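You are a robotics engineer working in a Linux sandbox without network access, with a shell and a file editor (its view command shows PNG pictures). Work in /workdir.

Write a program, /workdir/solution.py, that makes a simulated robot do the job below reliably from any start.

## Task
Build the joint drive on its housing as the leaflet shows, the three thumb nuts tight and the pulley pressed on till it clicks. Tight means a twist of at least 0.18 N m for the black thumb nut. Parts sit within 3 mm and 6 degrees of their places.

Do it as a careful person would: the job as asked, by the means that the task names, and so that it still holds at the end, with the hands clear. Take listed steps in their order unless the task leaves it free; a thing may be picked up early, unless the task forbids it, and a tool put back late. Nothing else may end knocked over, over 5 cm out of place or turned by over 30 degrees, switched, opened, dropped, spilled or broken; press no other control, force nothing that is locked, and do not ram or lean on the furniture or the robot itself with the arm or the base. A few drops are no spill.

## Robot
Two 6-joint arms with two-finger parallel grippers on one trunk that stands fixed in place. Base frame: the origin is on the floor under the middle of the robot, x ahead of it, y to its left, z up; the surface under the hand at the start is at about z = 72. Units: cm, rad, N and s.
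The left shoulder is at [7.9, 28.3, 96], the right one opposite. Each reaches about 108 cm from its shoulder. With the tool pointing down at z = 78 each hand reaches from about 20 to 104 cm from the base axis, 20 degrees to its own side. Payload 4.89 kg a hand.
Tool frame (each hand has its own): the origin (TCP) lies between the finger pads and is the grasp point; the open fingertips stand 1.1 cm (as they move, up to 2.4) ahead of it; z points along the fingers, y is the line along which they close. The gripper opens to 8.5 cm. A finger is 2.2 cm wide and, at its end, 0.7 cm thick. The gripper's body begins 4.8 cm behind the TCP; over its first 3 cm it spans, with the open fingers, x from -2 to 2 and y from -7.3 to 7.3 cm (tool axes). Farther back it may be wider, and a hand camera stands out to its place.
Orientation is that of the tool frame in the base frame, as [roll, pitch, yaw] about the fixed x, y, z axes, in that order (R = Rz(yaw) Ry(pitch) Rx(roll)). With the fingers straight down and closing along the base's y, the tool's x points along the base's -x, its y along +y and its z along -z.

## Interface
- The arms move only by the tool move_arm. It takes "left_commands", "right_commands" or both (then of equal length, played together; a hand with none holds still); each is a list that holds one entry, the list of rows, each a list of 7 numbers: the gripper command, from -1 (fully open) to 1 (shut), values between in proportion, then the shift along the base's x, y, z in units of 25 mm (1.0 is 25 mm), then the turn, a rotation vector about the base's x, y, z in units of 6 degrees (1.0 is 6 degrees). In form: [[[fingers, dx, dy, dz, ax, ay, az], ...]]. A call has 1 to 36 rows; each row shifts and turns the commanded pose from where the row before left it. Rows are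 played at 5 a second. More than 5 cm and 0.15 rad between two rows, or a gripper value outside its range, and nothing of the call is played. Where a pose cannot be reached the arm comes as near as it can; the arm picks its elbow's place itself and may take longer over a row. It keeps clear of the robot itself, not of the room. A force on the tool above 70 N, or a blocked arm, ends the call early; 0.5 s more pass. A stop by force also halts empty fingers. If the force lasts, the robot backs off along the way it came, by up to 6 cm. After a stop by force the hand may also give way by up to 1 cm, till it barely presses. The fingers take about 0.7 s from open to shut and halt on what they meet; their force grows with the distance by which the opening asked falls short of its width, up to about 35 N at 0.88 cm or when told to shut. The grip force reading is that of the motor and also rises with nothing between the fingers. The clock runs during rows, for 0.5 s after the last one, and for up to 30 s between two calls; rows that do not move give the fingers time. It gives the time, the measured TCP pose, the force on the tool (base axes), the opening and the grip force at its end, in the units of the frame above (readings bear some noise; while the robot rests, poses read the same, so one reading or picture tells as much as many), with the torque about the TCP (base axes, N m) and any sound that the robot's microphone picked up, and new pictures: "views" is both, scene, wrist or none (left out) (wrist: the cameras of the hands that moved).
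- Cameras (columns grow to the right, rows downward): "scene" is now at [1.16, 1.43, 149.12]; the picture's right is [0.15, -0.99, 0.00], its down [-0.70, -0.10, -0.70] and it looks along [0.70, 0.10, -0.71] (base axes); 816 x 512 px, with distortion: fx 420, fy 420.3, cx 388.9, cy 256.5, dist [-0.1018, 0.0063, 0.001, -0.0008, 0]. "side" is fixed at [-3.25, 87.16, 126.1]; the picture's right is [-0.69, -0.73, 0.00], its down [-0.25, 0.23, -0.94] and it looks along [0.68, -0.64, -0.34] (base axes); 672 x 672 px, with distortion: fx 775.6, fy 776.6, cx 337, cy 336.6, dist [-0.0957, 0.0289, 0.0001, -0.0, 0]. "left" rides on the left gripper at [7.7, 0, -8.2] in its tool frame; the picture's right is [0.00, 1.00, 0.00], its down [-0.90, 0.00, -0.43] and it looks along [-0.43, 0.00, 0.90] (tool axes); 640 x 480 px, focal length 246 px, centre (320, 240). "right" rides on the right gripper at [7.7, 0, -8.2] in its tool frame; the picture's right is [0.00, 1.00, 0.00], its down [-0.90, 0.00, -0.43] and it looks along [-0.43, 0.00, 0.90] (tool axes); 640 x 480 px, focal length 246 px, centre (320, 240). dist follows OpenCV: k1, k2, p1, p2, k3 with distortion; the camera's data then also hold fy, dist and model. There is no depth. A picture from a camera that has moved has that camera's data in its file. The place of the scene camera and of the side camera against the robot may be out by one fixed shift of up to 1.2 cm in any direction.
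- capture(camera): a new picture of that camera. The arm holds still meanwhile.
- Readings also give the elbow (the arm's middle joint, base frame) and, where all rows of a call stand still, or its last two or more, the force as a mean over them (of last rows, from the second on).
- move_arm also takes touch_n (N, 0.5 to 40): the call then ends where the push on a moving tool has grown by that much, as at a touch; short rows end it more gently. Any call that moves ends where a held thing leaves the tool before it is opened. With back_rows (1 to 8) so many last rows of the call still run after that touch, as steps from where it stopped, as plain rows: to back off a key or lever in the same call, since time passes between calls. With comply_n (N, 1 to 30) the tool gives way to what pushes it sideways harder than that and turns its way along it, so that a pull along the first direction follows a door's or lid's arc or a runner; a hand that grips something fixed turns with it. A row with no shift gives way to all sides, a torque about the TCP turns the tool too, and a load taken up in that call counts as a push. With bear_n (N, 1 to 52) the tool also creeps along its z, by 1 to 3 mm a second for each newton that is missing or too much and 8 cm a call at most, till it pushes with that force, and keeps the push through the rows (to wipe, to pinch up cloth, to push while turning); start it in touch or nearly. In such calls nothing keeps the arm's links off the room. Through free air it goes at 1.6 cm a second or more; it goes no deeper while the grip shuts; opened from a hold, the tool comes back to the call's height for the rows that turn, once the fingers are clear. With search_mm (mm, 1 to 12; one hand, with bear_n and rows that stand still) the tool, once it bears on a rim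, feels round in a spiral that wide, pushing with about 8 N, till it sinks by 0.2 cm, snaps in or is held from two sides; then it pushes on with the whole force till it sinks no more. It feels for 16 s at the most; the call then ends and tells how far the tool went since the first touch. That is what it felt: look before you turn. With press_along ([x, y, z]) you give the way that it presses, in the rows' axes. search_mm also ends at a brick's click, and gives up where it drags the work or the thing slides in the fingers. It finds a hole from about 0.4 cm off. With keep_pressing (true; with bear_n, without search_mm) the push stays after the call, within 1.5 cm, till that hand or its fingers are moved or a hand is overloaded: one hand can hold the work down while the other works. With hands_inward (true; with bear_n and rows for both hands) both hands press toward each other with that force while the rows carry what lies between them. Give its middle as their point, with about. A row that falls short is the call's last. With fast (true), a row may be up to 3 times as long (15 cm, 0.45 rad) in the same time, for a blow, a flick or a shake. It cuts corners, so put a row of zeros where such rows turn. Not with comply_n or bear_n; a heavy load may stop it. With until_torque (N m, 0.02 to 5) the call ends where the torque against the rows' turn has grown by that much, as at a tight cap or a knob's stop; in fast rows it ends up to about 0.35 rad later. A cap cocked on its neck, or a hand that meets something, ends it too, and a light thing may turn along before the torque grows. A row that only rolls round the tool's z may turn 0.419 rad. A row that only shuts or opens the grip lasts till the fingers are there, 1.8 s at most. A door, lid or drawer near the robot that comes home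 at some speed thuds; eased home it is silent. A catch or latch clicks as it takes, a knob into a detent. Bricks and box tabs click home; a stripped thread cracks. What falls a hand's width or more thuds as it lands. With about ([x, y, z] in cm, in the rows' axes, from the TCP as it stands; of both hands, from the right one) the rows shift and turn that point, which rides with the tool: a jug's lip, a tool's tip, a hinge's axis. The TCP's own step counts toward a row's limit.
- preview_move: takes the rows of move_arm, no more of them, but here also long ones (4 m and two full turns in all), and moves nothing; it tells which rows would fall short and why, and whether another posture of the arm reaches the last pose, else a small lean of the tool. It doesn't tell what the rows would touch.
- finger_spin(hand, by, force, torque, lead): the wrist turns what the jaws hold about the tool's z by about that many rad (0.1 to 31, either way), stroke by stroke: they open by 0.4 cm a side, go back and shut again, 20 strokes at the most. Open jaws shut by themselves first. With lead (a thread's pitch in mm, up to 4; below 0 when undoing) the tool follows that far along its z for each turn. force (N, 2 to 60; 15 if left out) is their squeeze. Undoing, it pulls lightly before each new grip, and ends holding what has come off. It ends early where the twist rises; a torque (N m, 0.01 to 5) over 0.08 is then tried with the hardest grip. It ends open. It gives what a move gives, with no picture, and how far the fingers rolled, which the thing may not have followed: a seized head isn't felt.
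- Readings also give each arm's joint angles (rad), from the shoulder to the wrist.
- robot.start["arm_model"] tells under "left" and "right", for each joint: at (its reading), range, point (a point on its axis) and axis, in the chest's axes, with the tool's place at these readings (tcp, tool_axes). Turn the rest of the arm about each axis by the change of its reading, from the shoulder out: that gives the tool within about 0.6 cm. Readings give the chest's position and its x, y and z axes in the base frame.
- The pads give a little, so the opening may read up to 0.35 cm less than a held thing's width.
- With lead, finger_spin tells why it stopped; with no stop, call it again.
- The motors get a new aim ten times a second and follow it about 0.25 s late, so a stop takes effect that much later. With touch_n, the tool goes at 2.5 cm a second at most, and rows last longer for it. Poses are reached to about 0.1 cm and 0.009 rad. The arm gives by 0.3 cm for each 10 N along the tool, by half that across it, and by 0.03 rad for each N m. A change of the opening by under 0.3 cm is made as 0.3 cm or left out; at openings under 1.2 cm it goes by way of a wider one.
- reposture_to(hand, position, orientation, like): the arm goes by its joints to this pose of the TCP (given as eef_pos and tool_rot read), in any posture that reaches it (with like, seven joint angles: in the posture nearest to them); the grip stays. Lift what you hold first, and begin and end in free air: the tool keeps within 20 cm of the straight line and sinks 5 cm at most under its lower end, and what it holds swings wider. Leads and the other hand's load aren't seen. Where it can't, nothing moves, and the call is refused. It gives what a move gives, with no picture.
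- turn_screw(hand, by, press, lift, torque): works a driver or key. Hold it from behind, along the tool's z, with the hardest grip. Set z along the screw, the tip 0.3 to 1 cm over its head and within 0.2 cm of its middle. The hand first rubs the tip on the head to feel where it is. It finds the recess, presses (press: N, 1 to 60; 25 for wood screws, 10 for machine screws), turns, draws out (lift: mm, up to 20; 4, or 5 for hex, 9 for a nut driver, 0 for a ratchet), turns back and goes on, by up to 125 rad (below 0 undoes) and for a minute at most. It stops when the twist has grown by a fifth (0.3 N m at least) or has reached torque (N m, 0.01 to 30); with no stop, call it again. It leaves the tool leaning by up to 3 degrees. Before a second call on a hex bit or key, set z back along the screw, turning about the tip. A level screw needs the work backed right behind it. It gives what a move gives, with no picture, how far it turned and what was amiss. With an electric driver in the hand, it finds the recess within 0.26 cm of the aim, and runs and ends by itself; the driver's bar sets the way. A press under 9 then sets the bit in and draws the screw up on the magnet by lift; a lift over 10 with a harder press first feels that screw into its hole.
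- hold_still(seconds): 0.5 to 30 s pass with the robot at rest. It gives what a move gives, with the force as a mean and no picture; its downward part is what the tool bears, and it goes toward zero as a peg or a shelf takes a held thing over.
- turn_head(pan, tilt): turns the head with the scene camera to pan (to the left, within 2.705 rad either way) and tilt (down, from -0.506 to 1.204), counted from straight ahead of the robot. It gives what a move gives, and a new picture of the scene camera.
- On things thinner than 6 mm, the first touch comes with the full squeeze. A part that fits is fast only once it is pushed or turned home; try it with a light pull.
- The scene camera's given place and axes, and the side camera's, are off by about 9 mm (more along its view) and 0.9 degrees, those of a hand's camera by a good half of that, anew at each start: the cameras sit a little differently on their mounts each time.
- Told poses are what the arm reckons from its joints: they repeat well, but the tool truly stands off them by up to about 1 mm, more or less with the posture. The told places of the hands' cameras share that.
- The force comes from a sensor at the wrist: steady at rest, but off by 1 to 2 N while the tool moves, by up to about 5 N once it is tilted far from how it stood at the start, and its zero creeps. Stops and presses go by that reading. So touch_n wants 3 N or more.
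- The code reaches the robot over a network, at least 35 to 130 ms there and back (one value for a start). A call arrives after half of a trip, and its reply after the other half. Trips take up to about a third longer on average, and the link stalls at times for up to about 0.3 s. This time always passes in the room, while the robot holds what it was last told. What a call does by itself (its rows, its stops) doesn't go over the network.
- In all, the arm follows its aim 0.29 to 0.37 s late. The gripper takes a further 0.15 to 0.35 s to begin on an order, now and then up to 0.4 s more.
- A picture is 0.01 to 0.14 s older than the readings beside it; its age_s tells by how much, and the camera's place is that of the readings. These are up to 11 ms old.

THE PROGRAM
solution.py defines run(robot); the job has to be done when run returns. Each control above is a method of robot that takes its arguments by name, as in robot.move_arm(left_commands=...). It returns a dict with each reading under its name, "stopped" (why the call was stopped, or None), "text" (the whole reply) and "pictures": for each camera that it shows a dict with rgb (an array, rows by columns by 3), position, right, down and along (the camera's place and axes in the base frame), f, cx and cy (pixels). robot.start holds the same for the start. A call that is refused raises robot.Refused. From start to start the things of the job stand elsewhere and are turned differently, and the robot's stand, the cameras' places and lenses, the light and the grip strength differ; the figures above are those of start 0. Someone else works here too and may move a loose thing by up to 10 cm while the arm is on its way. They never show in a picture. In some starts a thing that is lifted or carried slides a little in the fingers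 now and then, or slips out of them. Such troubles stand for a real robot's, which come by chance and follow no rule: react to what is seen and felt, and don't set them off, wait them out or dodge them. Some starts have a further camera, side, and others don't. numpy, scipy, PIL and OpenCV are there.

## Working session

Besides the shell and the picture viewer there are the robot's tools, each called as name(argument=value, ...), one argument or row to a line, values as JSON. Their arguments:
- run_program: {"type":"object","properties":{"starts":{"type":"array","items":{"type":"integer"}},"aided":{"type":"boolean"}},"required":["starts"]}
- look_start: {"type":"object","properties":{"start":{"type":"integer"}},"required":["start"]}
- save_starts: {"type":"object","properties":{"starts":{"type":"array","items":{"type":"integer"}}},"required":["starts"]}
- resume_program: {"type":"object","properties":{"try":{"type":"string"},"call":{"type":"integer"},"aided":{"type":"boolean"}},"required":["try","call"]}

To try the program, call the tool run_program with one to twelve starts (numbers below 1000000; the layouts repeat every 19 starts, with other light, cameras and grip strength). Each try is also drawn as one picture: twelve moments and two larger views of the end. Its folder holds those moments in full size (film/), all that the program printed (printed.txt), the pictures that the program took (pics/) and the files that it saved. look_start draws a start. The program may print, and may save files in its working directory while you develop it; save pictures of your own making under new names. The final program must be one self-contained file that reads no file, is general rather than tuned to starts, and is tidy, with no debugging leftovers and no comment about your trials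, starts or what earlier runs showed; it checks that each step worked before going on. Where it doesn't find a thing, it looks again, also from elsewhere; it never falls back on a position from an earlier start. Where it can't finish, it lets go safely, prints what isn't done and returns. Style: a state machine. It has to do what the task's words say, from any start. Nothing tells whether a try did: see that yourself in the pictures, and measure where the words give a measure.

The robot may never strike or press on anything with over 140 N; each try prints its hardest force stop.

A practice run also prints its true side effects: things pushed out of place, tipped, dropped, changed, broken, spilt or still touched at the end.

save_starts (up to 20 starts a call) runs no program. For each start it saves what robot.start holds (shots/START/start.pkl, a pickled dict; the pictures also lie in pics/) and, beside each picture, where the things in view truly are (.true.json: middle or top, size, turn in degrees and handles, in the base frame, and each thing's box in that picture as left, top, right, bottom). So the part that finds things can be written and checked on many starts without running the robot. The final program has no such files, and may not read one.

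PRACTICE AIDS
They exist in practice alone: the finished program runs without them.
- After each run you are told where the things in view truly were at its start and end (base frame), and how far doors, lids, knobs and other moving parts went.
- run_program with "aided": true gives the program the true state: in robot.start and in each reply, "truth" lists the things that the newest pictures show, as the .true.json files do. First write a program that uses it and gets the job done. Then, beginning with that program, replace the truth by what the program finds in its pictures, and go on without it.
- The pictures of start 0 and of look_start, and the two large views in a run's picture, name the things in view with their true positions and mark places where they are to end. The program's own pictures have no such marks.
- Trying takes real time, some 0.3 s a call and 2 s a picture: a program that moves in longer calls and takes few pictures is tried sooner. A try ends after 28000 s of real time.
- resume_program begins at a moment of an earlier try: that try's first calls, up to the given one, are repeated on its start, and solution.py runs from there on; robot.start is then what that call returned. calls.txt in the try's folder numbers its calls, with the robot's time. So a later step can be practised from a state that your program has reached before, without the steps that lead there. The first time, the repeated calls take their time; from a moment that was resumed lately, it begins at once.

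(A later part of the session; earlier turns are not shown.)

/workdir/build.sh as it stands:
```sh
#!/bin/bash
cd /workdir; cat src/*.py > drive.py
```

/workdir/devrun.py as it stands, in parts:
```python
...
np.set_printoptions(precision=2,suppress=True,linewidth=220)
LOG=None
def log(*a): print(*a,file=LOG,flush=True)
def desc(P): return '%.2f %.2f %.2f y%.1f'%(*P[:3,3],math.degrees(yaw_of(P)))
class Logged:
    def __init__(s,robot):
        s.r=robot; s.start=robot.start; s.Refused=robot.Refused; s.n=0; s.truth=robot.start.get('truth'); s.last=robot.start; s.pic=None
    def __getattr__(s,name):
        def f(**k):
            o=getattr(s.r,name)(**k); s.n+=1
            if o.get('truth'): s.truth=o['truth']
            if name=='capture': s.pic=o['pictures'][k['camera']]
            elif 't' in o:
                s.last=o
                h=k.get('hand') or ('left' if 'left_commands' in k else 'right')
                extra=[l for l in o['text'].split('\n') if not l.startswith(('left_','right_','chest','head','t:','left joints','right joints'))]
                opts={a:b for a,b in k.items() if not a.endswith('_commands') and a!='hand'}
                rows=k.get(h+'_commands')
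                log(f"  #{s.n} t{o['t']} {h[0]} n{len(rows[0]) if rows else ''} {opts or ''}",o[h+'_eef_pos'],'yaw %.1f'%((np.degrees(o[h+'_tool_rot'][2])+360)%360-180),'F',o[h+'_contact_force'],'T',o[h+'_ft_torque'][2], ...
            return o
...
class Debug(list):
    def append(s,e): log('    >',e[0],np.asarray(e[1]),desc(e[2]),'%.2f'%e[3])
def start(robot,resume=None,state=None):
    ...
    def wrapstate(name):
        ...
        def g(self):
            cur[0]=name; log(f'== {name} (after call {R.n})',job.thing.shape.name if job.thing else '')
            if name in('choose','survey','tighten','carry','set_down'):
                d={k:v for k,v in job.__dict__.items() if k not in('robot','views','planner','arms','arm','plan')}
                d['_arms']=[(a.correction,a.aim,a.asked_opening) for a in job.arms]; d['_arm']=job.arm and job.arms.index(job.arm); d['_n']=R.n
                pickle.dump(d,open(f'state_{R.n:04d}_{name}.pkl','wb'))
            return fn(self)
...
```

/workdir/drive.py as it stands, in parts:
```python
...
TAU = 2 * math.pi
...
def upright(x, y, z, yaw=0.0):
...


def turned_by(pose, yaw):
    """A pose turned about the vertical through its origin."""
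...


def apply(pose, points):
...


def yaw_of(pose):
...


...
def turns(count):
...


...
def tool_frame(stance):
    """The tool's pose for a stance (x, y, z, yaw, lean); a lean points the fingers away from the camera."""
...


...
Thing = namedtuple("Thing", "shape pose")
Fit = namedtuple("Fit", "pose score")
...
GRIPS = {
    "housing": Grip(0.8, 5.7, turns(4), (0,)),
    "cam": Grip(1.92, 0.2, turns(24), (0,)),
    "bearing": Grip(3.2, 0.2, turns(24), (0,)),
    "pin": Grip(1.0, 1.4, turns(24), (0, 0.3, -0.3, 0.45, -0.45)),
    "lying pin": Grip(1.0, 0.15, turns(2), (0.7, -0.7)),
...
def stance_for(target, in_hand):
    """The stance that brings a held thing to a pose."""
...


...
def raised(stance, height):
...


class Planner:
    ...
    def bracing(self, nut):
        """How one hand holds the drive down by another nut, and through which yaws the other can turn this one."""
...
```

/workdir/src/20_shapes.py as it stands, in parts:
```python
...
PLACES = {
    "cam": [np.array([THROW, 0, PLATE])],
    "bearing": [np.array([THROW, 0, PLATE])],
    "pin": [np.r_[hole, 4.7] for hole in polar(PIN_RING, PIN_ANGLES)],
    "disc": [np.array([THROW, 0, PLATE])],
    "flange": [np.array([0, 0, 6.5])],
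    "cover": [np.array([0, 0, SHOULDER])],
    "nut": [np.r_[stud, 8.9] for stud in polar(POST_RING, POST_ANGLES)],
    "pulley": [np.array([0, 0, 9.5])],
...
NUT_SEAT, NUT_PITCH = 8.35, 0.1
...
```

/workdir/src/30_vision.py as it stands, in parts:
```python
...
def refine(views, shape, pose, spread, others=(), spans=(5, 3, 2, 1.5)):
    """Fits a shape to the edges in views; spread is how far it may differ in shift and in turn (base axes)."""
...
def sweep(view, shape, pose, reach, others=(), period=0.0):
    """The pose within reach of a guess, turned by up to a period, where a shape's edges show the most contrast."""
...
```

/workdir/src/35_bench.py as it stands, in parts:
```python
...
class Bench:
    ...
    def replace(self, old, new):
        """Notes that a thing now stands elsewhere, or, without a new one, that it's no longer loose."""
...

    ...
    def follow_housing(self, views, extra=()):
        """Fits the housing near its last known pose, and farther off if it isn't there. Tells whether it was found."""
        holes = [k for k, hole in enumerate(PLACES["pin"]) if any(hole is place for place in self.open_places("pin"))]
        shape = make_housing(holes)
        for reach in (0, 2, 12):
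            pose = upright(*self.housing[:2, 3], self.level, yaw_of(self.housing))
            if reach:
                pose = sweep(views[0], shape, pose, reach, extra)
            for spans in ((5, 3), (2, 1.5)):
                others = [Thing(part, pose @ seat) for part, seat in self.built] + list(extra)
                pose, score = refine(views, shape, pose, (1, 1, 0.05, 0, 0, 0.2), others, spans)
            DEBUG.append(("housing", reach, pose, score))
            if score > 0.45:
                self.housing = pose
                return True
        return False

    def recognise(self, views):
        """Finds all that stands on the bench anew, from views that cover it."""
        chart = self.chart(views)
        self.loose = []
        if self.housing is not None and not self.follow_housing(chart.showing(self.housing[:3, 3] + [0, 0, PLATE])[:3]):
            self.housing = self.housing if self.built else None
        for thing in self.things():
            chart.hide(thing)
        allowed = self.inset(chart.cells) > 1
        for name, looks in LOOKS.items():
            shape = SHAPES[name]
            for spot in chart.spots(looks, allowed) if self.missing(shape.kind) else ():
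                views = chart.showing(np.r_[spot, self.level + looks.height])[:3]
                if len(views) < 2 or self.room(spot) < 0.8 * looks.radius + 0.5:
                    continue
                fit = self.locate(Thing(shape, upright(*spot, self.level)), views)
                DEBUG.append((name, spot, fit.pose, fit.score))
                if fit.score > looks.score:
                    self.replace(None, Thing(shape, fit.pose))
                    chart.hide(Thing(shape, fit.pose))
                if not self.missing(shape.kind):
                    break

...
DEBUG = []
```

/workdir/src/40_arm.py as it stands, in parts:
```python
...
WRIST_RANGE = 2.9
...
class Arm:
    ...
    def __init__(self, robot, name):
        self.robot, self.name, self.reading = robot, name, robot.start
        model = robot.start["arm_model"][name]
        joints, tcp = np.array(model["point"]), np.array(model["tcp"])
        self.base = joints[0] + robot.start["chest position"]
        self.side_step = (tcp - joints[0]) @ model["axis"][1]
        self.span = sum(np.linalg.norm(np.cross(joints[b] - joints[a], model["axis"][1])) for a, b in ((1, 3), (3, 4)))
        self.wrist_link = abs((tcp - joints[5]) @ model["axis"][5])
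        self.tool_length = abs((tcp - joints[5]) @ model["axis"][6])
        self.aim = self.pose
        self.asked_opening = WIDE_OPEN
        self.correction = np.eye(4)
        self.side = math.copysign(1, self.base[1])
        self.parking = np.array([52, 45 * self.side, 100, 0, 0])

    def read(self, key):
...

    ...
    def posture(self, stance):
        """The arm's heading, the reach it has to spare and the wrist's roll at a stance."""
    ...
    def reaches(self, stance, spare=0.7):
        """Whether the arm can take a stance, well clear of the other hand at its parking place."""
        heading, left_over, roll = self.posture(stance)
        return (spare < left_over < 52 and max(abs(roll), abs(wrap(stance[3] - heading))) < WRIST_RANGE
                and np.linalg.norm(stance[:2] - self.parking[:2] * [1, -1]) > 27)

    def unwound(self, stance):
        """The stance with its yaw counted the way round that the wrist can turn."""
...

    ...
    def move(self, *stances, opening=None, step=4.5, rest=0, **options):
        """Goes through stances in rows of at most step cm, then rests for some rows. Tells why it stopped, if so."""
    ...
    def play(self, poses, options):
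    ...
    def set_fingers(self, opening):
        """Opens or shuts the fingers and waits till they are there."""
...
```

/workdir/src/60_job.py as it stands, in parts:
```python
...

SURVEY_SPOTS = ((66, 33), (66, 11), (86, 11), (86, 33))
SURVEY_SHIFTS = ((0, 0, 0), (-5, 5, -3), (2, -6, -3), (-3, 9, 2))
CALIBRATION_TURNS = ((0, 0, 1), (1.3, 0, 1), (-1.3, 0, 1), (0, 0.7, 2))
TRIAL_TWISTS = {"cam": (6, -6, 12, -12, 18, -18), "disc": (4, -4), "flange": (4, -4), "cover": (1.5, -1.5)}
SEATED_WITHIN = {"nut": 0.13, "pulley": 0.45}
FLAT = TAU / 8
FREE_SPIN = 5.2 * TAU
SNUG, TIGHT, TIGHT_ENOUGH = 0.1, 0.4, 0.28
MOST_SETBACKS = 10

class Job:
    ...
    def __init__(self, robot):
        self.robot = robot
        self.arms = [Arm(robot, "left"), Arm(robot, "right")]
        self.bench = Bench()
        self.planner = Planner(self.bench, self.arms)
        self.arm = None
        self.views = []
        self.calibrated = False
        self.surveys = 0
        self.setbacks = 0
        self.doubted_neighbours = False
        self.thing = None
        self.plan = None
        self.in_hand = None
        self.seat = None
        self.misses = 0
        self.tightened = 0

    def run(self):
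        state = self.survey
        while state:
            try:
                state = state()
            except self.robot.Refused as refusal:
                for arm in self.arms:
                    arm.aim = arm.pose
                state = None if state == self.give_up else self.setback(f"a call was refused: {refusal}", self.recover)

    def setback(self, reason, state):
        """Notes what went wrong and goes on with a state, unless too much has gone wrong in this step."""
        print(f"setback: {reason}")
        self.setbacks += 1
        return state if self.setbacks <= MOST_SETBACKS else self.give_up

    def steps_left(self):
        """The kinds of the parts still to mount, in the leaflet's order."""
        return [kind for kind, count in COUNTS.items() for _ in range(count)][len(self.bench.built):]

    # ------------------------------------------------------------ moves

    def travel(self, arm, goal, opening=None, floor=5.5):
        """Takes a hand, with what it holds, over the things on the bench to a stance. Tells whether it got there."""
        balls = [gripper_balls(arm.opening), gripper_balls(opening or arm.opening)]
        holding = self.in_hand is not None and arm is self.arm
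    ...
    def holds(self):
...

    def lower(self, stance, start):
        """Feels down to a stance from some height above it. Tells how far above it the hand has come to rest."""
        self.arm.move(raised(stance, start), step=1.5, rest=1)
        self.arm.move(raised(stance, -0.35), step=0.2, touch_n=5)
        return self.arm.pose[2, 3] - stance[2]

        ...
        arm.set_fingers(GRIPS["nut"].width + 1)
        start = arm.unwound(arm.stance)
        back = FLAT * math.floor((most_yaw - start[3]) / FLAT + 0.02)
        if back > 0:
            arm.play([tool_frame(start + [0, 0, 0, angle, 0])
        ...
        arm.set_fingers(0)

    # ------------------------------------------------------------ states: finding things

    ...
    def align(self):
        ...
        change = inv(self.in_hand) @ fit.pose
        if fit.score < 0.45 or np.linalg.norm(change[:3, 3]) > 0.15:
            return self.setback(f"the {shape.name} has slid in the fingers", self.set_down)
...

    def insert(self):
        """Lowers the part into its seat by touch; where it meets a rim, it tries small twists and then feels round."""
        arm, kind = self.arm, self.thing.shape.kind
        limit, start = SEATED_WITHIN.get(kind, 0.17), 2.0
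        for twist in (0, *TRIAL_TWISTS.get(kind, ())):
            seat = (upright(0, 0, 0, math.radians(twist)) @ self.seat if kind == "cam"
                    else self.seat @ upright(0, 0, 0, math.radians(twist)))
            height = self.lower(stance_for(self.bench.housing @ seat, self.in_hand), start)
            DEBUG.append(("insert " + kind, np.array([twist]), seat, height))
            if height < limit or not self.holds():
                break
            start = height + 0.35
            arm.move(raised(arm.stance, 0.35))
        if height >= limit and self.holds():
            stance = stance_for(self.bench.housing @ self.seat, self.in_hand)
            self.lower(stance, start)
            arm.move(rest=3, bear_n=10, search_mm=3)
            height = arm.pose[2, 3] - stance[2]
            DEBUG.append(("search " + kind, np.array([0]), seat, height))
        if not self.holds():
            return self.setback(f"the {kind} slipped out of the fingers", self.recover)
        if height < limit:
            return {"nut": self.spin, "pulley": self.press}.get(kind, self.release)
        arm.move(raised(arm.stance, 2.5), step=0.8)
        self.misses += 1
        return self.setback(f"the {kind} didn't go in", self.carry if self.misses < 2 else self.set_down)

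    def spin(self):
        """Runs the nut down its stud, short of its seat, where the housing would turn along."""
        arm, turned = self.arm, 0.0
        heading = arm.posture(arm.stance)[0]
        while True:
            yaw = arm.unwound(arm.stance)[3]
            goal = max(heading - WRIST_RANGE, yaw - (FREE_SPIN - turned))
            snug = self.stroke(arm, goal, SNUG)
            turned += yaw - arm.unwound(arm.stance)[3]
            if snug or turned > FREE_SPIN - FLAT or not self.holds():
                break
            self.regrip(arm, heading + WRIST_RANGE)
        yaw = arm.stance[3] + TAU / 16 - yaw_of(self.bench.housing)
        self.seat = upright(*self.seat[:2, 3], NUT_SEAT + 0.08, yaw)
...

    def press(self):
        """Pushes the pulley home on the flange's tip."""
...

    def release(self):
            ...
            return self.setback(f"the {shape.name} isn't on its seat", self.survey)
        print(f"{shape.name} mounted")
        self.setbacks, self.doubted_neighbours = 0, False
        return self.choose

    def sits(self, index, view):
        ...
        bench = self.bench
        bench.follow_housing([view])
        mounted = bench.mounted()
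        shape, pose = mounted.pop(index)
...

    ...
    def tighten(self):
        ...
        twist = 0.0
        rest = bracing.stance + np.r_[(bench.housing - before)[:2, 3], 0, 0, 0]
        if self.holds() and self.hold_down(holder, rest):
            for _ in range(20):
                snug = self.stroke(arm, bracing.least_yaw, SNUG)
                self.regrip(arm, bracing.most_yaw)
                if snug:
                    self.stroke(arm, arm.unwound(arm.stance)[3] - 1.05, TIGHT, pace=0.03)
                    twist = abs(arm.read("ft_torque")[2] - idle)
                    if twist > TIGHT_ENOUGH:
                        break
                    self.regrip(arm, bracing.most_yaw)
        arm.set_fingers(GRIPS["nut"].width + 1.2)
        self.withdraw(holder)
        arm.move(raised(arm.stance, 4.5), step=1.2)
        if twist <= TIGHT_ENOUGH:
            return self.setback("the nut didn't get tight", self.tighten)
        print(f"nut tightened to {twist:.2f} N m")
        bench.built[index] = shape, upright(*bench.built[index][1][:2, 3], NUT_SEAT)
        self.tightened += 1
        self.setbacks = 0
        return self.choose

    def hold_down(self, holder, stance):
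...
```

```bash
cd /workdir; python3 - <<'E'
import re
def sub(f,a,b,n=1):
    s=open(f).read(); assert s.count(a)>=1,(f,a); assert n==0 or s.count(a)==n,(f,a,s.count(a)); open(f,'w').write(s.replace(a,b))
J='src/60_job.py'
sub('src/20_shapes.py','np.r_[stud, 8.9]','np.r_[stud, 9.0]')
sub('src/40_arm.py','np.array([52, 45 * self.side, 100, 0, 0])','np.array([46, 55 * self.side, 100, 0, 0])')
sub('src/40_arm.py','[1, -1]) > 27)','[1, -1]) > 25)')
sub(J,'((66, 33), (66, 11), (86, 11), (86, 33))','((66, 33), (66, 11), (86, 11), (86, 33))')
sub(J,'(2, -6, -3), (-3, 9, 2))','(-1, -6, -3), (-3, 9, 2))')
sub(J,'SEATED_WITHIN = {"nut": 0.13, "pulley": 0.45}','SEATED_WITHIN = {"nut": 0.15, "pulley": 0.45}')
sub(J,'''SNUG, TIGHT, TIGHT_ENOUGH = 0.1, 0.4, 0.28
MOST_SETBACKS = 10''','''SNUG, TIGHT = 0.1, 0.32
MOST_SETBACKS, MOST_STATES = 8, 70''')
sub(J,'''        state = self.survey
        while state:
            try:
                state = state()
            except self.robot.Refused as refusal:
                for arm in self.arms:
                    arm.aim = arm.pose
                state = None if state == self.give_up else self.setback(f"a call was refused: {refusal}", self.recover)

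    def setback(self, reason, state):
        """Notes what went wrong and goes on with a state, unless too much has gone wrong in this step."""
        print(f"setback: {reason}")
        self.setbacks += 1
        return state if self.setbacks <= MOST_SETBACKS else self.give_up
''','''        state = self.survey
        while state:
            self.states += 1
            if self.setbacks > MOST_SETBACKS or self.states > MOST_STATES:
                state = self.give_up
            try:
                state = state()
            except self.robot.Refused as refusal:
                for arm in self.arms:
                    arm.aim = arm.pose
                state = None if state == self.give_up else self.setback(f"a call was refused: {refusal}", self.recover)

    def setback(self, reason, state):
        """Notes what went wrong, and goes on with a state."""
        print(f"setback: {reason}")
        self.setbacks += 1
        return state

    def advance(self, news):
        """Notes that a step is done, and goes on to the next."""
        print(news)
        self.setbacks, self.states, self.doubted_neighbours = 0, 0, False
        return self.choose
''')
sub(J,'''        self.setbacks = 0
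        self.doubted_neighbours = False
''','''        self.setbacks = 0
        self.states = 0
        self.doubted_neighbours = False
''')
s=open(J).read()
a=s.index('    def lower(self'); b=s.index('    # ------------------------------------------------------------ states: finding things')
s=s[:a]+'''    def lower(self, stance, start, force):
        """Feels down to a stance from some height above it. Tells how far above it the hand has come to rest."""
        self.arm.move(raised(stance, start), step=1.5, rest=1)
        self.arm.move(raised(stance, -0.45), step=0.2, touch_n=force)
        return self.arm.pose[2, 3] - stance[2]

    def stroke(self, yaw):
        """Screws the held nut down till the tool has a yaw. Tells whether the twist rose before that."""
        start = self.arm.unwound(self.arm.stance)
        angles = np.linspace(0, start[3] - yaw, 1 + math.ceil((start[3] - yaw) / 0.39))[1:]
        poses = [tool_frame(start - [0, 0, NUT_PITCH * angle / TAU, angle, 0]) for angle in angles]
        return bool(poses) and bool(self.arm.play(poses, {"until_torque": SNUG}))

    def regrip(self, spot, most_yaw):
        """Opens round a nut, goes to a spot, turns back by as many of its flats as a yaw allows and shuts again."""
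        arm = self.arm
        arm.set_fingers(GRIPS["nut"].width + 1)
        yaw = arm.unwound(arm.stance)[3]
        back = FLAT * max(0, math.floor((most_yaw - yaw) / FLAT + 0.02))
        arm.play([tool_frame(np.r_[spot, yaw + angle, 0]) for angle in np.linspace(0, back, 1 + math.ceil(back / 0.4))], {})
        arm.set_fingers(0)

    def wind_up(self, idle):
        """Turns a snug nut on by small steps till it is tight. Gives the twist that it bears at rest."""
        for _ in range(10):
            self.arm.move(self.arm.stance - [0, 0, 0, 0.12, 0], rest=2, until_torque=2 * TIGHT)
            twist = idle - self.arm.read("ft_torque")[2]
            if twist > TIGHT or not self.holds():
                break
        return twist

'''+s[b:]
a=s.index('    def insert(self'); b=s.index('    def press(self')
s=s[:a]+'''    def insert(self):
        """Lowers the part into its seat by touch; where it meets a rim, it tries small twists and then feels round."""
        arm, kind = self.arm, self.thing.shape.kind
        limit, start = SEATED_WITHIN.get(kind, 0.17), 2.0
        for attempt, twist in enumerate(np.radians((0, *TRIAL_TWISTS.get(kind, ()), 0))):
            seat = upright(0, 0, 0, twist) @ self.seat if kind == "cam" else self.seat @ upright(0, 0, 0, twist)
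            stance = stance_for(self.bench.housing @ seat, self.in_hand)
            if attempt:
                arm.move(raised(arm.stance, 0.35))
            height = self.lower(stance, start, 10 if attempt else 7)
            DEBUG.append(("insert " + kind, np.degrees([twist]), seat, height))
            start = height + 0.35
            if height < limit or not self.holds():
                break
        else:
            arm.move(rest=3, bear_n=10, search_mm=3)
            height = arm.pose[2, 3] - stance[2]
            DEBUG.append(("search " + kind, np.array([0]), seat, height))
        if not self.holds():
            return self.setback(f"the {kind} slipped out of the fingers", self.recover)
        if height < limit:
            return {"nut": self.spin, "pulley": self.press}.get(kind, self.release)
        arm.move(raised(arm.stance, 2.5), step=0.8)
        self.misses += 1
        return self.setback(f"the {kind} didn't go in", self.carry if self.misses < 2 else self.set_down)

    def spin(self):
        """Runs the nut down its stud, short of its seat, where the housing would turn along."""
        arm, turned = self.arm, 0.0
        heading = arm.posture(arm.stance)[0]
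        start = np.r_[(arm.pose @ self.in_hand)[:2, 3], arm.pose[2, 3] + 0.1]
        for _ in range(8):
            yaw = arm.unwound(arm.stance)[3]
            snug = self.stroke(max(heading - WRIST_RANGE, yaw - (FREE_SPIN - turned)))
            turned += yaw - arm.unwound(arm.stance)[3]
            if snug or turned > FREE_SPIN - FLAT or not self.holds():
                break
            self.regrip(start - [0, 0, NUT_PITCH * turned / TAU], heading + WRIST_RANGE)
        yaw = arm.stance[3] + TAU / 16 - yaw_of(self.bench.housing)
        self.seat = upright(*self.seat[:2, 3], NUT_SEAT + 0.08, yaw)
        return self.release

'''+s[b:]
open(J,'w').write(s)
sub(J,'''        print(f"{shape.name} mounted")
        self.setbacks, self.doubted_neighbours = 0, False
        return self.choose
''','''        return self.advance(f"{shape.name} mounted")
''')
sub(J,'np.linalg.norm(change[:3, 3]) > 0.15','np.linalg.norm(change[:3, 3]) > 0.09')
sub(J,'''        bench.follow_housing([view])
        if np.linalg.norm(bench.housing[:2, 3] - before[:2, 3]) > 0.7:''','''        if not bench.follow_housing([view]):
            return self.setback("the housing isn't where it was", self.survey)
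        if np.abs(apply(bench.housing, PLACES["nut"]) - apply(before, PLACES["nut"])).max() > 0.7:''')
sub(J,'''            for _ in range(20):
                snug = self.stroke(arm, bracing.least_yaw, SNUG)
                self.regrip(arm, bracing.most_yaw)
                if snug:
                    self.stroke(arm, arm.unwound(arm.stance)[3] - 1.05, TIGHT, pace=0.03)
                    twist = abs(arm.read("ft_torque")[2] - idle)
                    if twist > TIGHT_ENOUGH:
                        break
                    self.regrip(arm, bracing.most_yaw)
''','''            for _ in range(16):
                snug = self.stroke(bracing.least_yaw)
                self.regrip(stance[:3], bracing.most_yaw)
                if snug and self.holds():
                    twist = self.wind_up(idle)
                if twist > TIGHT or not self.holds():
                    break
''')
sub(J,'''        if twist <= TIGHT_ENOUGH:
            return self.setback("the nut didn't get tight", self.tighten)
        print(f"nut tightened to {twist:.2f} N m")
''','''        if twist <= TIGHT:
            return self.setback("the nut didn't get tight", self.tighten)
''')
sub(J,'''        self.tightened += 1
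        self.setbacks = 0
        return self.choose
''','''        self.tightened += 1
        return self.advance(f"nut tightened to {twist:.2f} N m")
''')
sub(J,"        rest = bracing.stance + np.r_[(bench.housing - before)[:2, 3], 0, 0, 0]\n","        rest = np.r_[apply(bench.housing @ inv(before), bracing.stance[:3]), bracing.stance[3:]]\n")
B='src/35_bench.py'
s=open(B).read()
a=s.index('        for reach in (0, 2, 12):'); b=s.index('    def recognise(self')
s=s[:a]+'''
        def fit_at(pose):
            for spans in ((5, 3), (2, 1.5)):
                others = [Thing(part, pose @ seat) for part, seat in self.built] + list(extra)
                pose, score = refine(views, shape, pose, (1, 1, 0.05, 0, 0, 0.2), others, spans)
            return Fit(pose, score)

        known = upright(*self.housing[:2, 3], self.level, yaw_of(self.housing))
        for reach in (0, 2, 12):
            fit = fit_at(sweep(views[0], shape, turned_by(known, -TAU / 6), reach, extra, TAU / 3) if reach else known)
            if reach and not self.built:
                fit = max((fit_at(turned_by(fit.pose, yaw)) for yaw in turns(3)), key=lambda fit: fit.score)
            DEBUG.append(("housing", reach, fit.pose, fit.score))
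            if fit.score > 0.55:
                self.housing = fit.pose
                return True
        return False

'''+s[b:]
open(B,'w').write(s)
D='devrun.py'
sub(D,"            o=getattr(s.r,name)(**k); s.n+=1\n","            if s.n>MAXCALLS or time.time()-s.t0>MAXREAL: raise RuntimeError('dev limit')\n            o=getattr(s.r,name)(**k); s.n+=1\n")
sub(D,"s.last=robot.start; s.pic=None","s.last=robot.start; s.pic=None; s.t0=time.time()")
sub(D,"LOG=None\n","LOG=None; MAXCALLS=850; MAXREAL=2700\n")
sub(D,"log(f'== {name} (after call {R.n})',","log(f'== {name} (after call {R.n}) real {time.time()-R.t0:.0f} at {time.strftime(\"%H:%M\")}',")
E
grep -h "> housing 0" runs/020_start11/log.txt runs/020_start13/log.txt | head -150 | awk '{print $NF}' | sort | uniq -c | head -30 | tr '\n' ';'; ./build.sh; python3 -c "import drive"; cat solution.py
```

```text
      6 0.18;      6 0.19;      1 0.20;      1 0.21;      1 0.22;      1 0.23;      3 0.29;      2 0.73;      1 0.81;      1 0.82;      1 0.83;      2 0.84;      2 0.85;      1 0.86;      3 0.87;      3 0.88;      5 0.89;      3 0.90;      9 0.91;      4 0.92;     11 0.93;      8 0.94;      3 0.95;      3 0.96;      1 0.98;      1 0.99;      1 1.00;import sys; sys.path.insert(0,'/workdir')
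import devrun
def run(robot): devrun.start(robot)
```

run_program(
  starts=[6,16,13,8],
  aided=true,
)

```text
start 6: the program ran to its end; ended at 781 s after 410 calls; force stops 0; side effects: drive nut is still touched; drive nut is still touched; picture: runs/021_start6/film.png
truly, at the start (base frame, cm): drive housing middle [82.6, -15.3, 76.6], turned -45.0 degrees; brass cam middle [80.9, 10.8, 72.5], turned -95.0 degrees; ball bearing middle [65.5, 4.8, 72.5], turned 22.0 degrees; orange lobed disc middle [94.0, -34.1, 73.1], turned -117.0 degrees; steel pin middle [87.3, 11.2, 73.2], turned 61.0 degrees; steel pin middle [76.8, 5.0, 73.2], turned -121.0 degrees; steel pin middle [74.2, 33.9, 73.2], turned 138.0 degrees; steel pin middle [82.7, 5.2, 73.2], turned 147.0 degrees; steel pin middle [61.9, 21.4, 73.2], turned -146.0 degrees; steel pin middle [61.0, -4.2, 73.2], turned -16.0 degrees; steel pin middle [74.3, 8.1, 73.2], turned 72.0 degrees; blue output flange middle [67.2, -36.2, 74.1], turned 174.0 degrees; white cover middle [84.3, 26.7, 72.9], turned 127.0 degrees; black thumb nut middle [70.9, -27.0, 73.0], turned 92.0 degrees; black thumb nut middle [68.2, -18.5, 73.0], turned -4.0 degrees; black thumb nut middle [77.6, -40.9, 73.0], turned -114.0 degrees
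truly, at the end (base frame, cm): drive housing middle [77.4, -9.8, 76.6], turned -24.0 degrees; brass cam middle [77.4, -10.6, 78.0], turned -26.0 degrees; ball bearing middle [77.4, -10.6, 78.0], turned -13.0 degrees; orange lobed disc middle [77.3, -10.6, 78.6], turned -24.0 degrees; steel pin middle [73.1, -10.6, 77.9], turned 90.0 degrees; steel pin middle [74.6, -7.4, 77.9], turned -131.0 degrees; steel pin middle [80.7, -8.7, 77.9], turned 140.0 degrees; steel pin middle [80.7, -12.1, 77.9], turned -171.0 degrees; steel pin middle [77.9, -6.6, 77.9], turned -106.0 degrees; steel pin middle [78.1, -14.3, 77.9], turned -45.0 degrees; steel pin middle [74.7, -13.6, 77.9], turned 62.0 degrees; blue output flange middle [77.1, -10.5, 80.6], turned -145.0 degrees; white cover middle [75.6, -10.6, 80.6], turned 96.0 degrees; black thumb nut middle [80.4, -15.1, 81.4], turned 45.0 degrees; black thumb nut middle [71.4, -11.0, 81.4], turned -16.0 degrees; black thumb nut middle [79.5, -5.3, 81.4], turned -166.0 degrees
twist = self.wind_up(idle)
  File "/workdir/drive.py", line 1269, in wind_up
    self.arm.move(self.arm.stance - [0, 0, 0, 0.12, 0], rest=2, until_torque=2 * TIGHT)
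    ~~~~~~~~~~~~~^^^^^^^^^^^^^^^^^^^^^^^^^^^^^^^^^^^^^^^^^^^^^^^^^^^^^^^^^^^^^^^^^^^^^^
  File "/workdir/drive.py", line 832, in move
    stopped = self.play(path[first:first + 36], options)
  File "/workdir/drive.py", line 842, in play
    reply = self.call("move_arm", **{f"{self.name}_commands": [np.array(rows).tolist()]}, **options)
  File "/workdir/drive.py", line 817, in call
    self.reading = getattr(self.robot, control)(**arguments)
                   ~~~~~~~~~~~~~~~~~~~~~~~~~~~~^^^^^^^^^^^^^
  File "/workdir/devrun.py", line 14, in f
    if s.n>MAXCALLS or time.time()-s.t0>MAXREAL: raise RuntimeError('dev limit')
                                                 ^^^^^^^^^^^^^^^^^^^^^^^^^^^^^^^
RuntimeError: dev limit

t 780.9 real 2705 calls 410 | setback: the pin isn't where it was

start 16: the program ran to its end; ended at 869 s after 478 calls; force stops 0; side effects: none; picture: runs/021_start16/film.png
truly, at the start (base frame, cm): drive housing middle [80.8, -1.4, 76.6], turned 63.0 degrees; brass cam middle [72.1, -16.9, 72.5], turned -180.0 degrees; ball bearing middle [67.2, 3.2, 72.5], turned 162.0 degrees; orange lobed disc middle [81.5, -25.8, 73.1], turned -157.0 degrees; steel pin middle [79.3, -15.2, 73.2], turned -152.0 degrees; steel pin middle [66.0, -1.6, 73.2], turned 59.0 degrees; steel pin middle [70.7, -4.9, 73.2], turned 77.0 degrees; steel pin middle [72.5, 9.7, 73.2], turned -135.0 degrees; steel pin middle [59.8, 6.7, 73.2], turned 52.0 degrees; steel pin middle [78.4, 18.5, 73.2], turned 4.0 degrees; blue output flange middle [74.1, -38.2, 74.1], turned -59.0 degrees; white cover middle [91.1, 23.2, 72.9], turned -94.0 degrees; black thumb nut middle [84.4, -34.7, 73.0], turned -169.0 degrees; black thumb nut middle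 [84.4, -14.6, 73.0], turned -19.0 degrees; black thumb nut middle [62.0, -13.3, 73.0], turned -42.0 degrees; red pulley middle [65.1, -28.9, 72.8], turned -149.0 degrees
truly, at the end (base frame, cm): drive housing middle [80.7, -1.6, 76.6], turned 60.0 degrees; brass cam middle [81.5, -1.7, 78.0], turned 61.0 degrees; ball bearing middle [81.5, -1.7, 78.0], turned -167.0 degrees; orange lobed disc middle [81.5, -1.7, 78.6], turned 120.0 degrees; steel pin middle [77.5, -0.8, 77.9], turned 45.0 degrees; steel pin middle [84.2, -4.7, 77.9], turned -158.0 degrees; steel pin middle [85.3, -1.4, 77.9], turned -5.0 degrees; steel pin middle [81.0, -5.9, 77.9], turned 26.0 degrees; steel pin middle [79.9, 1.7, 77.9], turned -162.0 degrees; steel pin middle [83.3, 1.5, 77.9], turned 37.0 degrees; steel pin middle [78.0, -4.2, 77.9], turned -11.0 degrees; blue output flange middle [81.3, -2.0, 80.6], turned -61.0 degrees; white cover middle [82.5, -1.2, 80.6], turned -60.0 degrees; black thumb nut middle [81.3, -7.7, 81.4], turned 141.0 degrees; black thumb nut middle [76.4, 0.9, 81.4], turned -119.0 degrees; black thumb nut middle [62.0, -13.6, 73.0], turned -46.0 degrees
t 869.2 real 1771 calls 478 | setback: the cover isn't where it was | not done: mounting nut, pulley; tightening 3 nuts

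start 13: the program ran to its end; ended at 894 s after 494 calls; force stops 0; side effects: drive nut is still touched; drive nut is still touched; picture: runs/021_start13/film.png
truly, at the start (base frame, cm): drive housing middle [77.9, 7.6, 76.6], turned -96.0 degrees; brass cam middle [66.6, 23.5, 72.5], turned 148.0 degrees; ball bearing middle [87.4, -5.1, 72.5], turned -83.0 degrees; orange lobed disc middle [77.6, -5.3, 73.1], turned 31.0 degrees; steel pin middle [87.0, 9.1, 73.2], turned 59.0 degrees; steel pin middle [68.4, 18.8, 73.2], turned 9.0 degrees; steel pin middle [62.6, 20.0, 73.2], turned -58.0 degrees; steel pin middle [65.7, 38.8, 73.2], turned -29.0 degrees; steel pin middle [60.5, 8.5, 73.2], turned -19.0 degrees; steel pin middle [64.8, 12.3, 73.2], turned -89.0 degrees; steel pin middle [91.0, 37.9, 73.2], turned 25.0 degrees; blue output flange middle [88.2, -21.2, 74.1], turned -22.0 degrees; white cover middle [87.4, 25.4, 72.9], turned 117.0 degrees; black thumb nut middle [75.8, 18.0, 73.0], turned -72.0 degrees; black thumb nut middle [71.9, -27.9, 73.0], turned 75.0 degrees; black thumb nut middle [65.5, -27.3, 73.0], turned -120.0 degrees
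truly, at the end (base frame, cm): drive housing middle [78.0, 7.7, 76.6], turned -101.0 degrees; brass cam middle [77.2, 7.6, 78.0], turned -101.0 degrees; ball bearing middle [77.2, 7.6, 78.0], turned -82.0 degrees; orange lobed disc middle [77.3, 7.6, 78.6], turned 18.0 degrees; steel pin middle [79.9, 4.8, 77.9], turned 37.0 degrees; steel pin middle [73.6, 9.4, 77.9], turned 1.0 degrees; steel pin middle [76.5, 3.9, 77.9], turned -52.0 degrees; steel pin middle [81.2, 8.0, 77.9], turned -67.0 degrees; steel pin middle [76.2, 11.7, 77.9], turned -67.0 degrees; steel pin middle [73.7, 6.0, 77.9], turned 31.0 degrees; steel pin middle [79.6, 11.1, 77.9], turned 16.0 degrees; blue output flange middle [77.2, 7.8, 80.6], turned 20.0 degrees; white cover middle [76.3, 6.8, 80.6], turned 140.0 degrees; black thumb nut middle [82.8, 6.8, 81.4], turned -51.0 degrees; black thumb nut middle [73.5, 3.5, 81.4], turned 14.0 degrees; black thumb nut middle [75.3, 13.2, 81.4], turned -165.0 degrees
twist = self.wind_up(idle)
  File "/workdir/drive.py", line 1269, in wind_up
    self.arm.move(self.arm.stance - [0, 0, 0, 0.12, 0], rest=2, until_torque=2 * TIGHT)
    ~~~~~~~~~~~~~^^^^^^^^^^^^^^^^^^^^^^^^^^^^^^^^^^^^^^^^^^^^^^^^^^^^^^^^^^^^^^^^^^^^^^
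  File "/workdir/drive.py", line 832, in move
    stopped = self.play(path[first:first + 36], options)
  File "/workdir/drive.py", line 842, in play
    reply = self.call("move_arm", **{f"{self.name}_commands": [np.array(rows).tolist()]}, **options)
  File "/workdir/drive.py", line 817, in call
    self.reading = getattr(self.robot, control)(**arguments)
                   ~~~~~~~~~~~~~~~~~~~~~~~~~~~~^^^^^^^^^^^^^
  File "/workdir/devrun.py", line 14, in f
    if s.n>MAXCALLS or time.time()-s.t0>MAXREAL: raise RuntimeError('dev limit')
                                                 ^^^^^^^^^^^^^^^^^^^^^^^^^^^^^^^
RuntimeError: dev limit

t 894.3 real 2708 calls 494 | setback: the cam has slid in the fingers | setback: no pin was found that can be taken | setback: no pin was found that can be taken | setback: the pin isn't where it was | setback: no pin was found that can be taken

start 8: the program ran to its end; ended at 863 s after 423 calls; force stops 0; side effects: drive nut is still touched; drive nut is still touched; picture: runs/021_start8/film.png
truly, at the start (base frame, cm): drive housing middle [94.1, 7.2, 76.6], turned -94.0 degrees; brass cam middle [76.4, -37.1, 72.5], turned 65.0 degrees; ball bearing middle [80.8, 7.2, 72.5], turned 51.0 degrees; orange lobed disc middle [89.6, -12.5, 73.1], turned -88.0 degrees; steel pin middle [81.8, 30.4, 73.2], turned -76.0 degrees; steel pin middle [94.0, 31.7, 73.2], turned 46.0 degrees; steel pin middle [78.3, 14.0, 73.2], turned 42.0 degrees; steel pin middle [84.8, 19.0, 73.2], turned -19.0 degrees; steel pin middle [94.9, 21.0, 73.2], turned -78.0 degrees; steel pin middle [74.5, 17.5, 73.2], turned 149.0 degrees; steel pin middle [89.7, 17.4, 73.2], turned 37.0 degrees; blue output flange middle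 [96.2, -24.0, 74.1], turned -42.0 degrees; white cover middle [69.1, 8.0, 72.9], turned 111.0 degrees; black thumb nut middle [75.2, -2.5, 73.0], turned 80.0 degrees; black thumb nut middle [84.3, 14.1, 73.0], turned 148.0 degrees; black thumb nut middle [88.1, -3.5, 73.0], turned 96.0 degrees
truly, at the end (base frame, cm): drive housing middle [73.2, -15.4, 76.6], turned -114.0 degrees; brass cam middle [72.4, -15.3, 78.0], turned -114.0 degrees; ball bearing middle [72.4, -15.3, 78.0], turned 48.0 degrees; orange lobed disc middle [72.5, -15.3, 78.6], turned -174.0 degrees; steel pin middle [68.6, -16.0, 77.9], turned -164.0 degrees; steel pin middle [74.3, -18.6, 77.9], turned 27.0 degrees; steel pin middle [69.3, -12.7, 77.9], turned 25.0 degrees; steel pin middle [72.4, -11.1, 77.9], turned -94.0 degrees; steel pin middle [76.4, -15.9, 77.9], turned -157.0 degrees; steel pin middle [75.6, -12.5, 77.9], turned 174.0 degrees; steel pin middle [70.9, -18.7, 77.9], turned 28.0 degrees; blue output flange middle [72.5, -15.1, 80.6], turned -54.0 degrees; white cover middle [71.4, -15.9, 80.6], turned 126.0 degrees; black thumb nut middle [77.7, -17.4, 81.4], turned 21.0 degrees; black thumb nut middle [67.9, -18.4, 81.4], turned 52.0 degrees; black thumb nut middle [71.9, -9.4, 81.4], turned 19.0 degrees
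twist = self.wind_up(idle)
  File "/workdir/drive.py", line 1269, in wind_up
    self.arm.move(self.arm.stance - [0, 0, 0, 0.12, 0], rest=2, until_torque=2 * TIGHT)
    ~~~~~~~~~~~~~^^^^^^^^^^^^^^^^^^^^^^^^^^^^^^^^^^^^^^^^^^^^^^^^^^^^^^^^^^^^^^^^^^^^^^
  File "/workdir/drive.py", line 832, in move
    stopped = self.play(path[first:first + 36], options)
  File "/workdir/drive.py", line 842, in play
    reply = self.call("move_arm", **{f"{self.name}_commands": [np.array(rows).tolist()]}, **options)
  File "/workdir/drive.py", line 817, in call
    self.reading = getattr(self.robot, control)(**arguments)
                   ~~~~~~~~~~~~~~~~~~~~~~~~~~~~^^^^^^^^^^^^^
  File "/workdir/devrun.py", line 14, in f
    if s.n>MAXCALLS or time.time()-s.t0>MAXREAL: raise RuntimeError('dev limit')
                                                 ^^^^^^^^^^^^^^^^^^^^^^^^^^^^^^^
RuntimeError: dev limit

t 862.5 real 2705 calls 423 | setback: the pin has slid in the fingers
```

```bash
cd /workdir; for s in 6 16 13 8; do echo $s; grep "^==" runs/021_start$s/log.txt | grep "spin\|tighten\|survey\|release\|give" | tail -9 | cut -c4-70 | tr '\n' ';'; echo; done; n=$(grep -n "== tighten" runs/021_start6/log.txt | head -1 | cut -d: -f1); tail -n +$n runs/021_start6/log.txt | head -60 | cut -c1-200 | sed 's/stopped in row/ROW/; s/(left hand)//; s/(right hand)//'
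```

```text
6
release (after call 205) real 495 at 12:49 flange;release (after call 219) real 545 at 12:50 cover;spin (after call 232) real 578 at 12:50 nut;release (after call 257) real 865 at 12:55 nut;spin (after call 271) real 912 at 12:56 nut;release (after call 296) real 1292 at 13:02 nut;spin (after call 309) real 1342 at 13:03 nut;release (after call 334) real 1671 at 13:09 nut;tighten (after call 337) real 1679 at 13:09 nut;
16
release (after call 176) real 418 at 12:48 disc;release (after call 189) real 453 at 12:48 flange;survey (after call 195) real 471 at 12:49 cover;release (after call 223) real 550 at 12:50 cover;spin (after call 237) real 594 at 12:51 nut;release (after call 262) real 964 at 12:57 nut;spin (after call 275) real 1010 at 12:58 nut;release (after call 300) real 1412 at 13:04 nut;give_up (after call 475) real 1764 at 13:10 nut;
13
release (after call 259) real 584 at 12:51 flange;release (after call 273) real 625 at 12:51 cover;spin (after call 286) real 659 at 12:52 nut;release (after call 311) real 863 at 12:55 nut;spin (after call 325) real 914 at 12:56 nut;release (after call 350) real 1186 at 13:01 nut;spin (after call 363) real 1234 at 13:01 nut;release (after call 388) real 1535 at 13:06 nut;tighten (after call 391) real 1547 at 13:07 nut;
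8
release (after call 231) real 572 at 12:50 flange;release (after call 244) real 611 at 12:51 cover;spin (after call 257) real 645 at 12:52 nut;release (after call 282) real 939 at 12:56 nut;spin (after call 295) real 986 at 12:57 nut;release (after call 320) real 1368 at 13:04 nut;spin (after call 334) real 1419 at 13:04 nut;release (after call 359) real 1816 at 13:11 nut;tighten (after call 362) real 1826 at 13:11 nut;
== tighten (after call 337) real 1679 at 13:09 nut
  #338 t671.9 r n9  [71.43, -11.32, 88.15] yaw 77.9 F [0.5, -0.5, -0.7] T -0.02 w 3.84 
    0339_tighten_nut.vw tool-eef [ 0.03 -0.02  0.02] aim-eef [0.01 0.02 0.06]
    > housing 0 77.10 -10.58 72.02 y-22.7 0.78
    > tighten nut [0] 0.02 0.01 -0.01 y-0.3 0.93
  #340 t673.4 r n3  [71.43, -11.34, 85.7] yaw 69.3 F [0.6, -0.7, -0.1] T -0.01 w 3.84 
  #341 t674.9 r n4 {'touch_n': 6} [71.45, -11.35, 83.68] yaw 69.3 F [0.7, -0.5, 0.2] T -0.01 w 3.84 
  #342 t676.4 r n1  [71.4, -11.34, 83.67] yaw 69.3 F [-1.3, -0.8, 0.6] T 0.0 w 2.4 
  #343 t681.9 l n21  [82.09, 5.16, 89.72] yaw -105.2 F [1.6, -2.3, -1.9] T -0.14 w 0.0 
  #344 t684.0 l n7  [79.51, -4.49, 86.16] yaw -105.2 F [1.4, -2.1, -1.6] T -0.12 w 0.0 
  #345 t686.6 l n11 {'touch_n': 4} [79.48, -4.47, 84.89] yaw -105.2 F [2.0, -2.9, -0.9] T -0.15 w 0.0 ROW 10 : TOUCH
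    > hold [0] 79.48 -4.47 84.89 y74.8 0.15
  #346 t688.1 l n4 {'bear_n': 18, 'press_along': [0, 0, -1], 'keep_pressing': True} [79.49, -4.45, 84.86] yaw -105.5 F [-3.4, -1.3, 18.0] T -0.18 w 0.0 
  #347 t690.2 r n7 {'until_torque': 0.1} [71.4, -11.23, 83.62] yaw -83.0 F [4.4, 3.0, -0.3] T 0.01 w 2.4 
  #348 t692.4 r n1  [71.41, -11.23, 83.61] yaw -83.5 F [1.0, -0.7, -0.3] T -0.02 w 3.43 
  #349 t694.9 r n9  [71.32, -11.3, 83.68] yaw 97.3 F [1.3, 0.2, 0.0] T -0.01 w 3.43 
  #350 t696.2 r n1  [71.43, -11.26, 83.73] yaw 97.2 F [2.8, 0.7, -0.4] T -0.01 w 2.4 
  #351 t698.5 r n9 {'until_torque': 0.1} [71.41, -11.24, 83.68] yaw -40.0 F [3.3, 0.4, -0.7] T -0.11 w 2.4 ROW 9 : the torque grew by the amount asked; the commanded pose is now
  #352 t699.8 r n1  [71.4, -11.23, 83.68] yaw -39.6 F [1.0, -0.1, -0.5] T -0.03 w 3.43 
  #353 t701.9 r n7  [71.51, -11.35, 83.71] yaw 95.7 F [1.1, -0.3, -0.2] T -0.02 w 3.43 
  #354 t703.4 r n1  [71.48, -11.34, 83.75] yaw 95.7 F [1.0, -0.1, -0.1] T -0.01 w 2.4 
  #355 t704.7 r n3 {'until_torque': 0.64} [71.41, -11.33, 83.74] yaw 89.0 F [1.7, -0.9, 1.1] T 0.04 w 2.4 
  #356 t706.9 r n3 {'until_torque': 0.64} [71.44, -11.32, 83.76] yaw 81.9 F [-0.4, -0.9, 1.6] T 0.03 w 2.4 
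  #357 t708.2 r n3 {'until_torque': 0.64} [71.44, -11.32, 83.76] yaw 75.4 F [-1.8, -0.3, 2.7] T 0.21 w 2.4 
  #358 t709.5 r n3 {'until_torque': 0.64} [71.43, -11.32, 83.76] yaw 68.4 F [-2.1, -0.5, 2.1] T 0.29 w 2.4 
  #359 t710.9 r n3 {'until_torque': 0.64} [71.42, -11.31, 83.76] yaw 61.7 F [-2.7, -0.9, 2.1] T 0.35 w 2.45 
  #360 t712.2 r n3 {'until_torque': 0.64} [71.41, -11.29, 83.74] yaw 55.0 F [-2.4, 0.2, 2.2] T 0.35 w 2.48 
  #361 t713.5 r n3 {'until_torque': 0.64} [71.41, -11.25, 83.71] yaw 47.7 F [-1.4, 0.1, 1.3] T 0.27 w 2.57 
  #362 t714.8 r n3 {'until_torque': 0.64} [71.37, -11.28, 83.71] yaw 41.0 F [-2.6, 1.0, 1.6] T 0.19 w 2.6 
  #363 t716.1 r n3 {'until_torque': 0.64} [71.41, -11.26, 83.71] yaw 33.9 F [-2.5, 1.5, 2.6] T 0.16 w 2.6 
  #364 t717.4 r n3 {'until_torque': 0.64} [71.37, -11.25, 83.68] yaw 27.0 F [-1.6, 2.8, 0.9] T 0.07 w 2.57 
  #365 t718.5 r n5 {'until_torque': 0.1} [71.45, -11.21, 83.66] yaw 6.7 F [1.5, 0.8, -0.4] T -0.05 w 2.48 ROW 3 : the torque grew by the amount asked; the commanded pose is now 
  #366 t719.8 r n1  [71.5, -11.22, 83.67] yaw 7.0 F [0.8, -0.4, -0.2] T -0.01 w 3.4 
  #367 t721.5 r n5  [71.41, -11.31, 83.74] yaw 97.1 F [0.6, -0.5, 0.4] T -0.03 w 3.4 
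  #368 t722.8 r n1  [71.47, -11.31, 83.7] yaw 97.2 F [0.1, -0.2, 0.2] T 0.02 w 2.48 
  #369 t724.5 r n3 {'until_torque': 0.64} [71.47, -11.29, 83.72] yaw 90.5 F [-0.7, -0.1, -0.5] T 0.24 w 2.57 
  #370 t726.7 r n3 {'until_torque': 0.64} [71.43, -11.28, 83.71] yaw 83.5 F [2.1, 0.5, 0.0] T 0.16 w 2.6 
  #371 t728.0 r n3 {'until_torque': 0.64} [71.42, -11.27, 83.73] yaw 76.7 F [2.2, 2.1, -0.6] T 0.13 w 2.6 
  #372 t729.4 r n3 {'until_torque': 0.64} [71.43, -11.35, 83.76] yaw 69.6 F [-1.5, -1.3, 0.3] T 0.04 w 2.57 
  #373 t730.7 r n3 {'until_torque': 0.64} [71.42, -11.34, 83.78] yaw 62.7 F [-2.0, 0.6, -0.2] T 0.0 w 2.48 
  #374 t732.0 r n3 {'until_torque': 0.64} [71.41, -11.32, 83.78] yaw 56.2 F [-1.2, 0.0, 0.2] T 0.23 w 2.4 
  #375 t733.3 r n3 {'until_torque': 0.64} [71.41, -11.27, 83.77] yaw 49.4 F [-1.8, -0.5, -0.2] T 0.2 w 2.48 
  #376 t734.6 r n3 {'until_torque': 0.64} [71.4, -11.26, 83.77] yaw 42.5 F [-2.1, 1.5, -0.5] T 0.19 w 2.57 
  #377 t736.0 r n3 {'until_torque': 0.64} [71.38, -11.25, 83.77] yaw 35.3 F [-1.2, 0.5, 0.3] T 0.15 w 2.6 
  #378 t737.3 r n3 {'until_torque': 0.64} [71.35, -11.25, 83.77] yaw 28.4 F [-2.1, 2.8, -0.1] T 0.13 w 2.57 
  #379 t738.4 r n5 {'until_torque': 0.1} [71.4, -11.21, 83.79] yaw 0.4 F [0.1, -1.2, 0.0] T -0.02 w 2.52 ROW 3 : the torque grew by the amount asked; the commanded pose is now t
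  #380 t739.7 r n1  [71.33, -11.21, 83.86] yaw 3.8 F [0.5, 0.0, -0.1] T -0.02 w 3.49 
  #381 t741.4 r n5  [71.39, -11.3, 83.69] yaw 94.1 F [0.9, 0.1, 0.3] T -0.02 w 3.43 
  #382 t742.9 r n1  [71.47, -11.32, 83.73] yaw 94.2 F [1.0, -0.5, 1.0] T 0.02 w 2.52 
  #383 t744.6 r n3 {'until_torque': 0.64} [71.45, -11.3, 83.71] yaw 87.8 F [3.4, 0.9, 0.3] T 0.17 w 2.57 
  #384 t746.0 r n3 {'until_torque': 0.64} [71.44, -11.29, 83.71] yaw 80.7 F [2.2, 0.3, 0.2] T 0.19 w 2.6 
  #385 t747.3 r n3 {'until_torque': 0.64} [71.44, -11.27, 83.72] yaw 73.4 F [2.5, -0.6, -0.3] T 0.12 w 2.6 
  #386 t748.6 r n3 {'until_torque': 0.64} [71.41, -11.26, 83.72] yaw 66.7 F [3.7, 0.0, -0.1] T 0.04 w 2.52 
  #387 t749.9 r n3 {'until_torque': 0.64} [71.41, -11.26, 83.71] yaw 59.7 F [2.4, -0.4, 1.8] T -0.1 w 2.45 
  #388 t751.2 r n3 {'until_torque': 0.64} [71.36, -11.21, 83.72] yaw 53.3 F [0.3, 2.0, -0.3] T 0.32 w 2.45 
  #389 t752.5 r n3 {'until_torque': 0.64} [71.29, -11.27, 83.77] yaw 46.2 F [-1.8, 2.7, 0.0] T 0.33 w 2.52 
  #390 t753.8 r n3 {'until_torque': 0.64} [71.27, -11.25, 83.74] yaw 39.5 F [-2.2, 1.5, 1.2] T 0.29 w 2.57 
  #391 t755.1 r n3 {'until_torque': 0.64} [71.27, -11.22, 83.73] yaw 32.5 F [-0.3, 3.9, -0.2] T 0.17 w 2.6 
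  #392 t756.4 r n3 {'until_torque': 0.64} [71.28, -11.2, 83.71] yaw 25.6 F [-2.0, 3.7, 0.8] T 0.16 w 2.57 
  #393 t757.6 r n5 {'until_torque': 0.1} [71.35, -11.16, 83.72] yaw 1.5 F [0.9, 1.5, 0.1] T -0.03 w 2.52 ROW 3 : the torque grew by the amount asked; the commanded pose is now t
```

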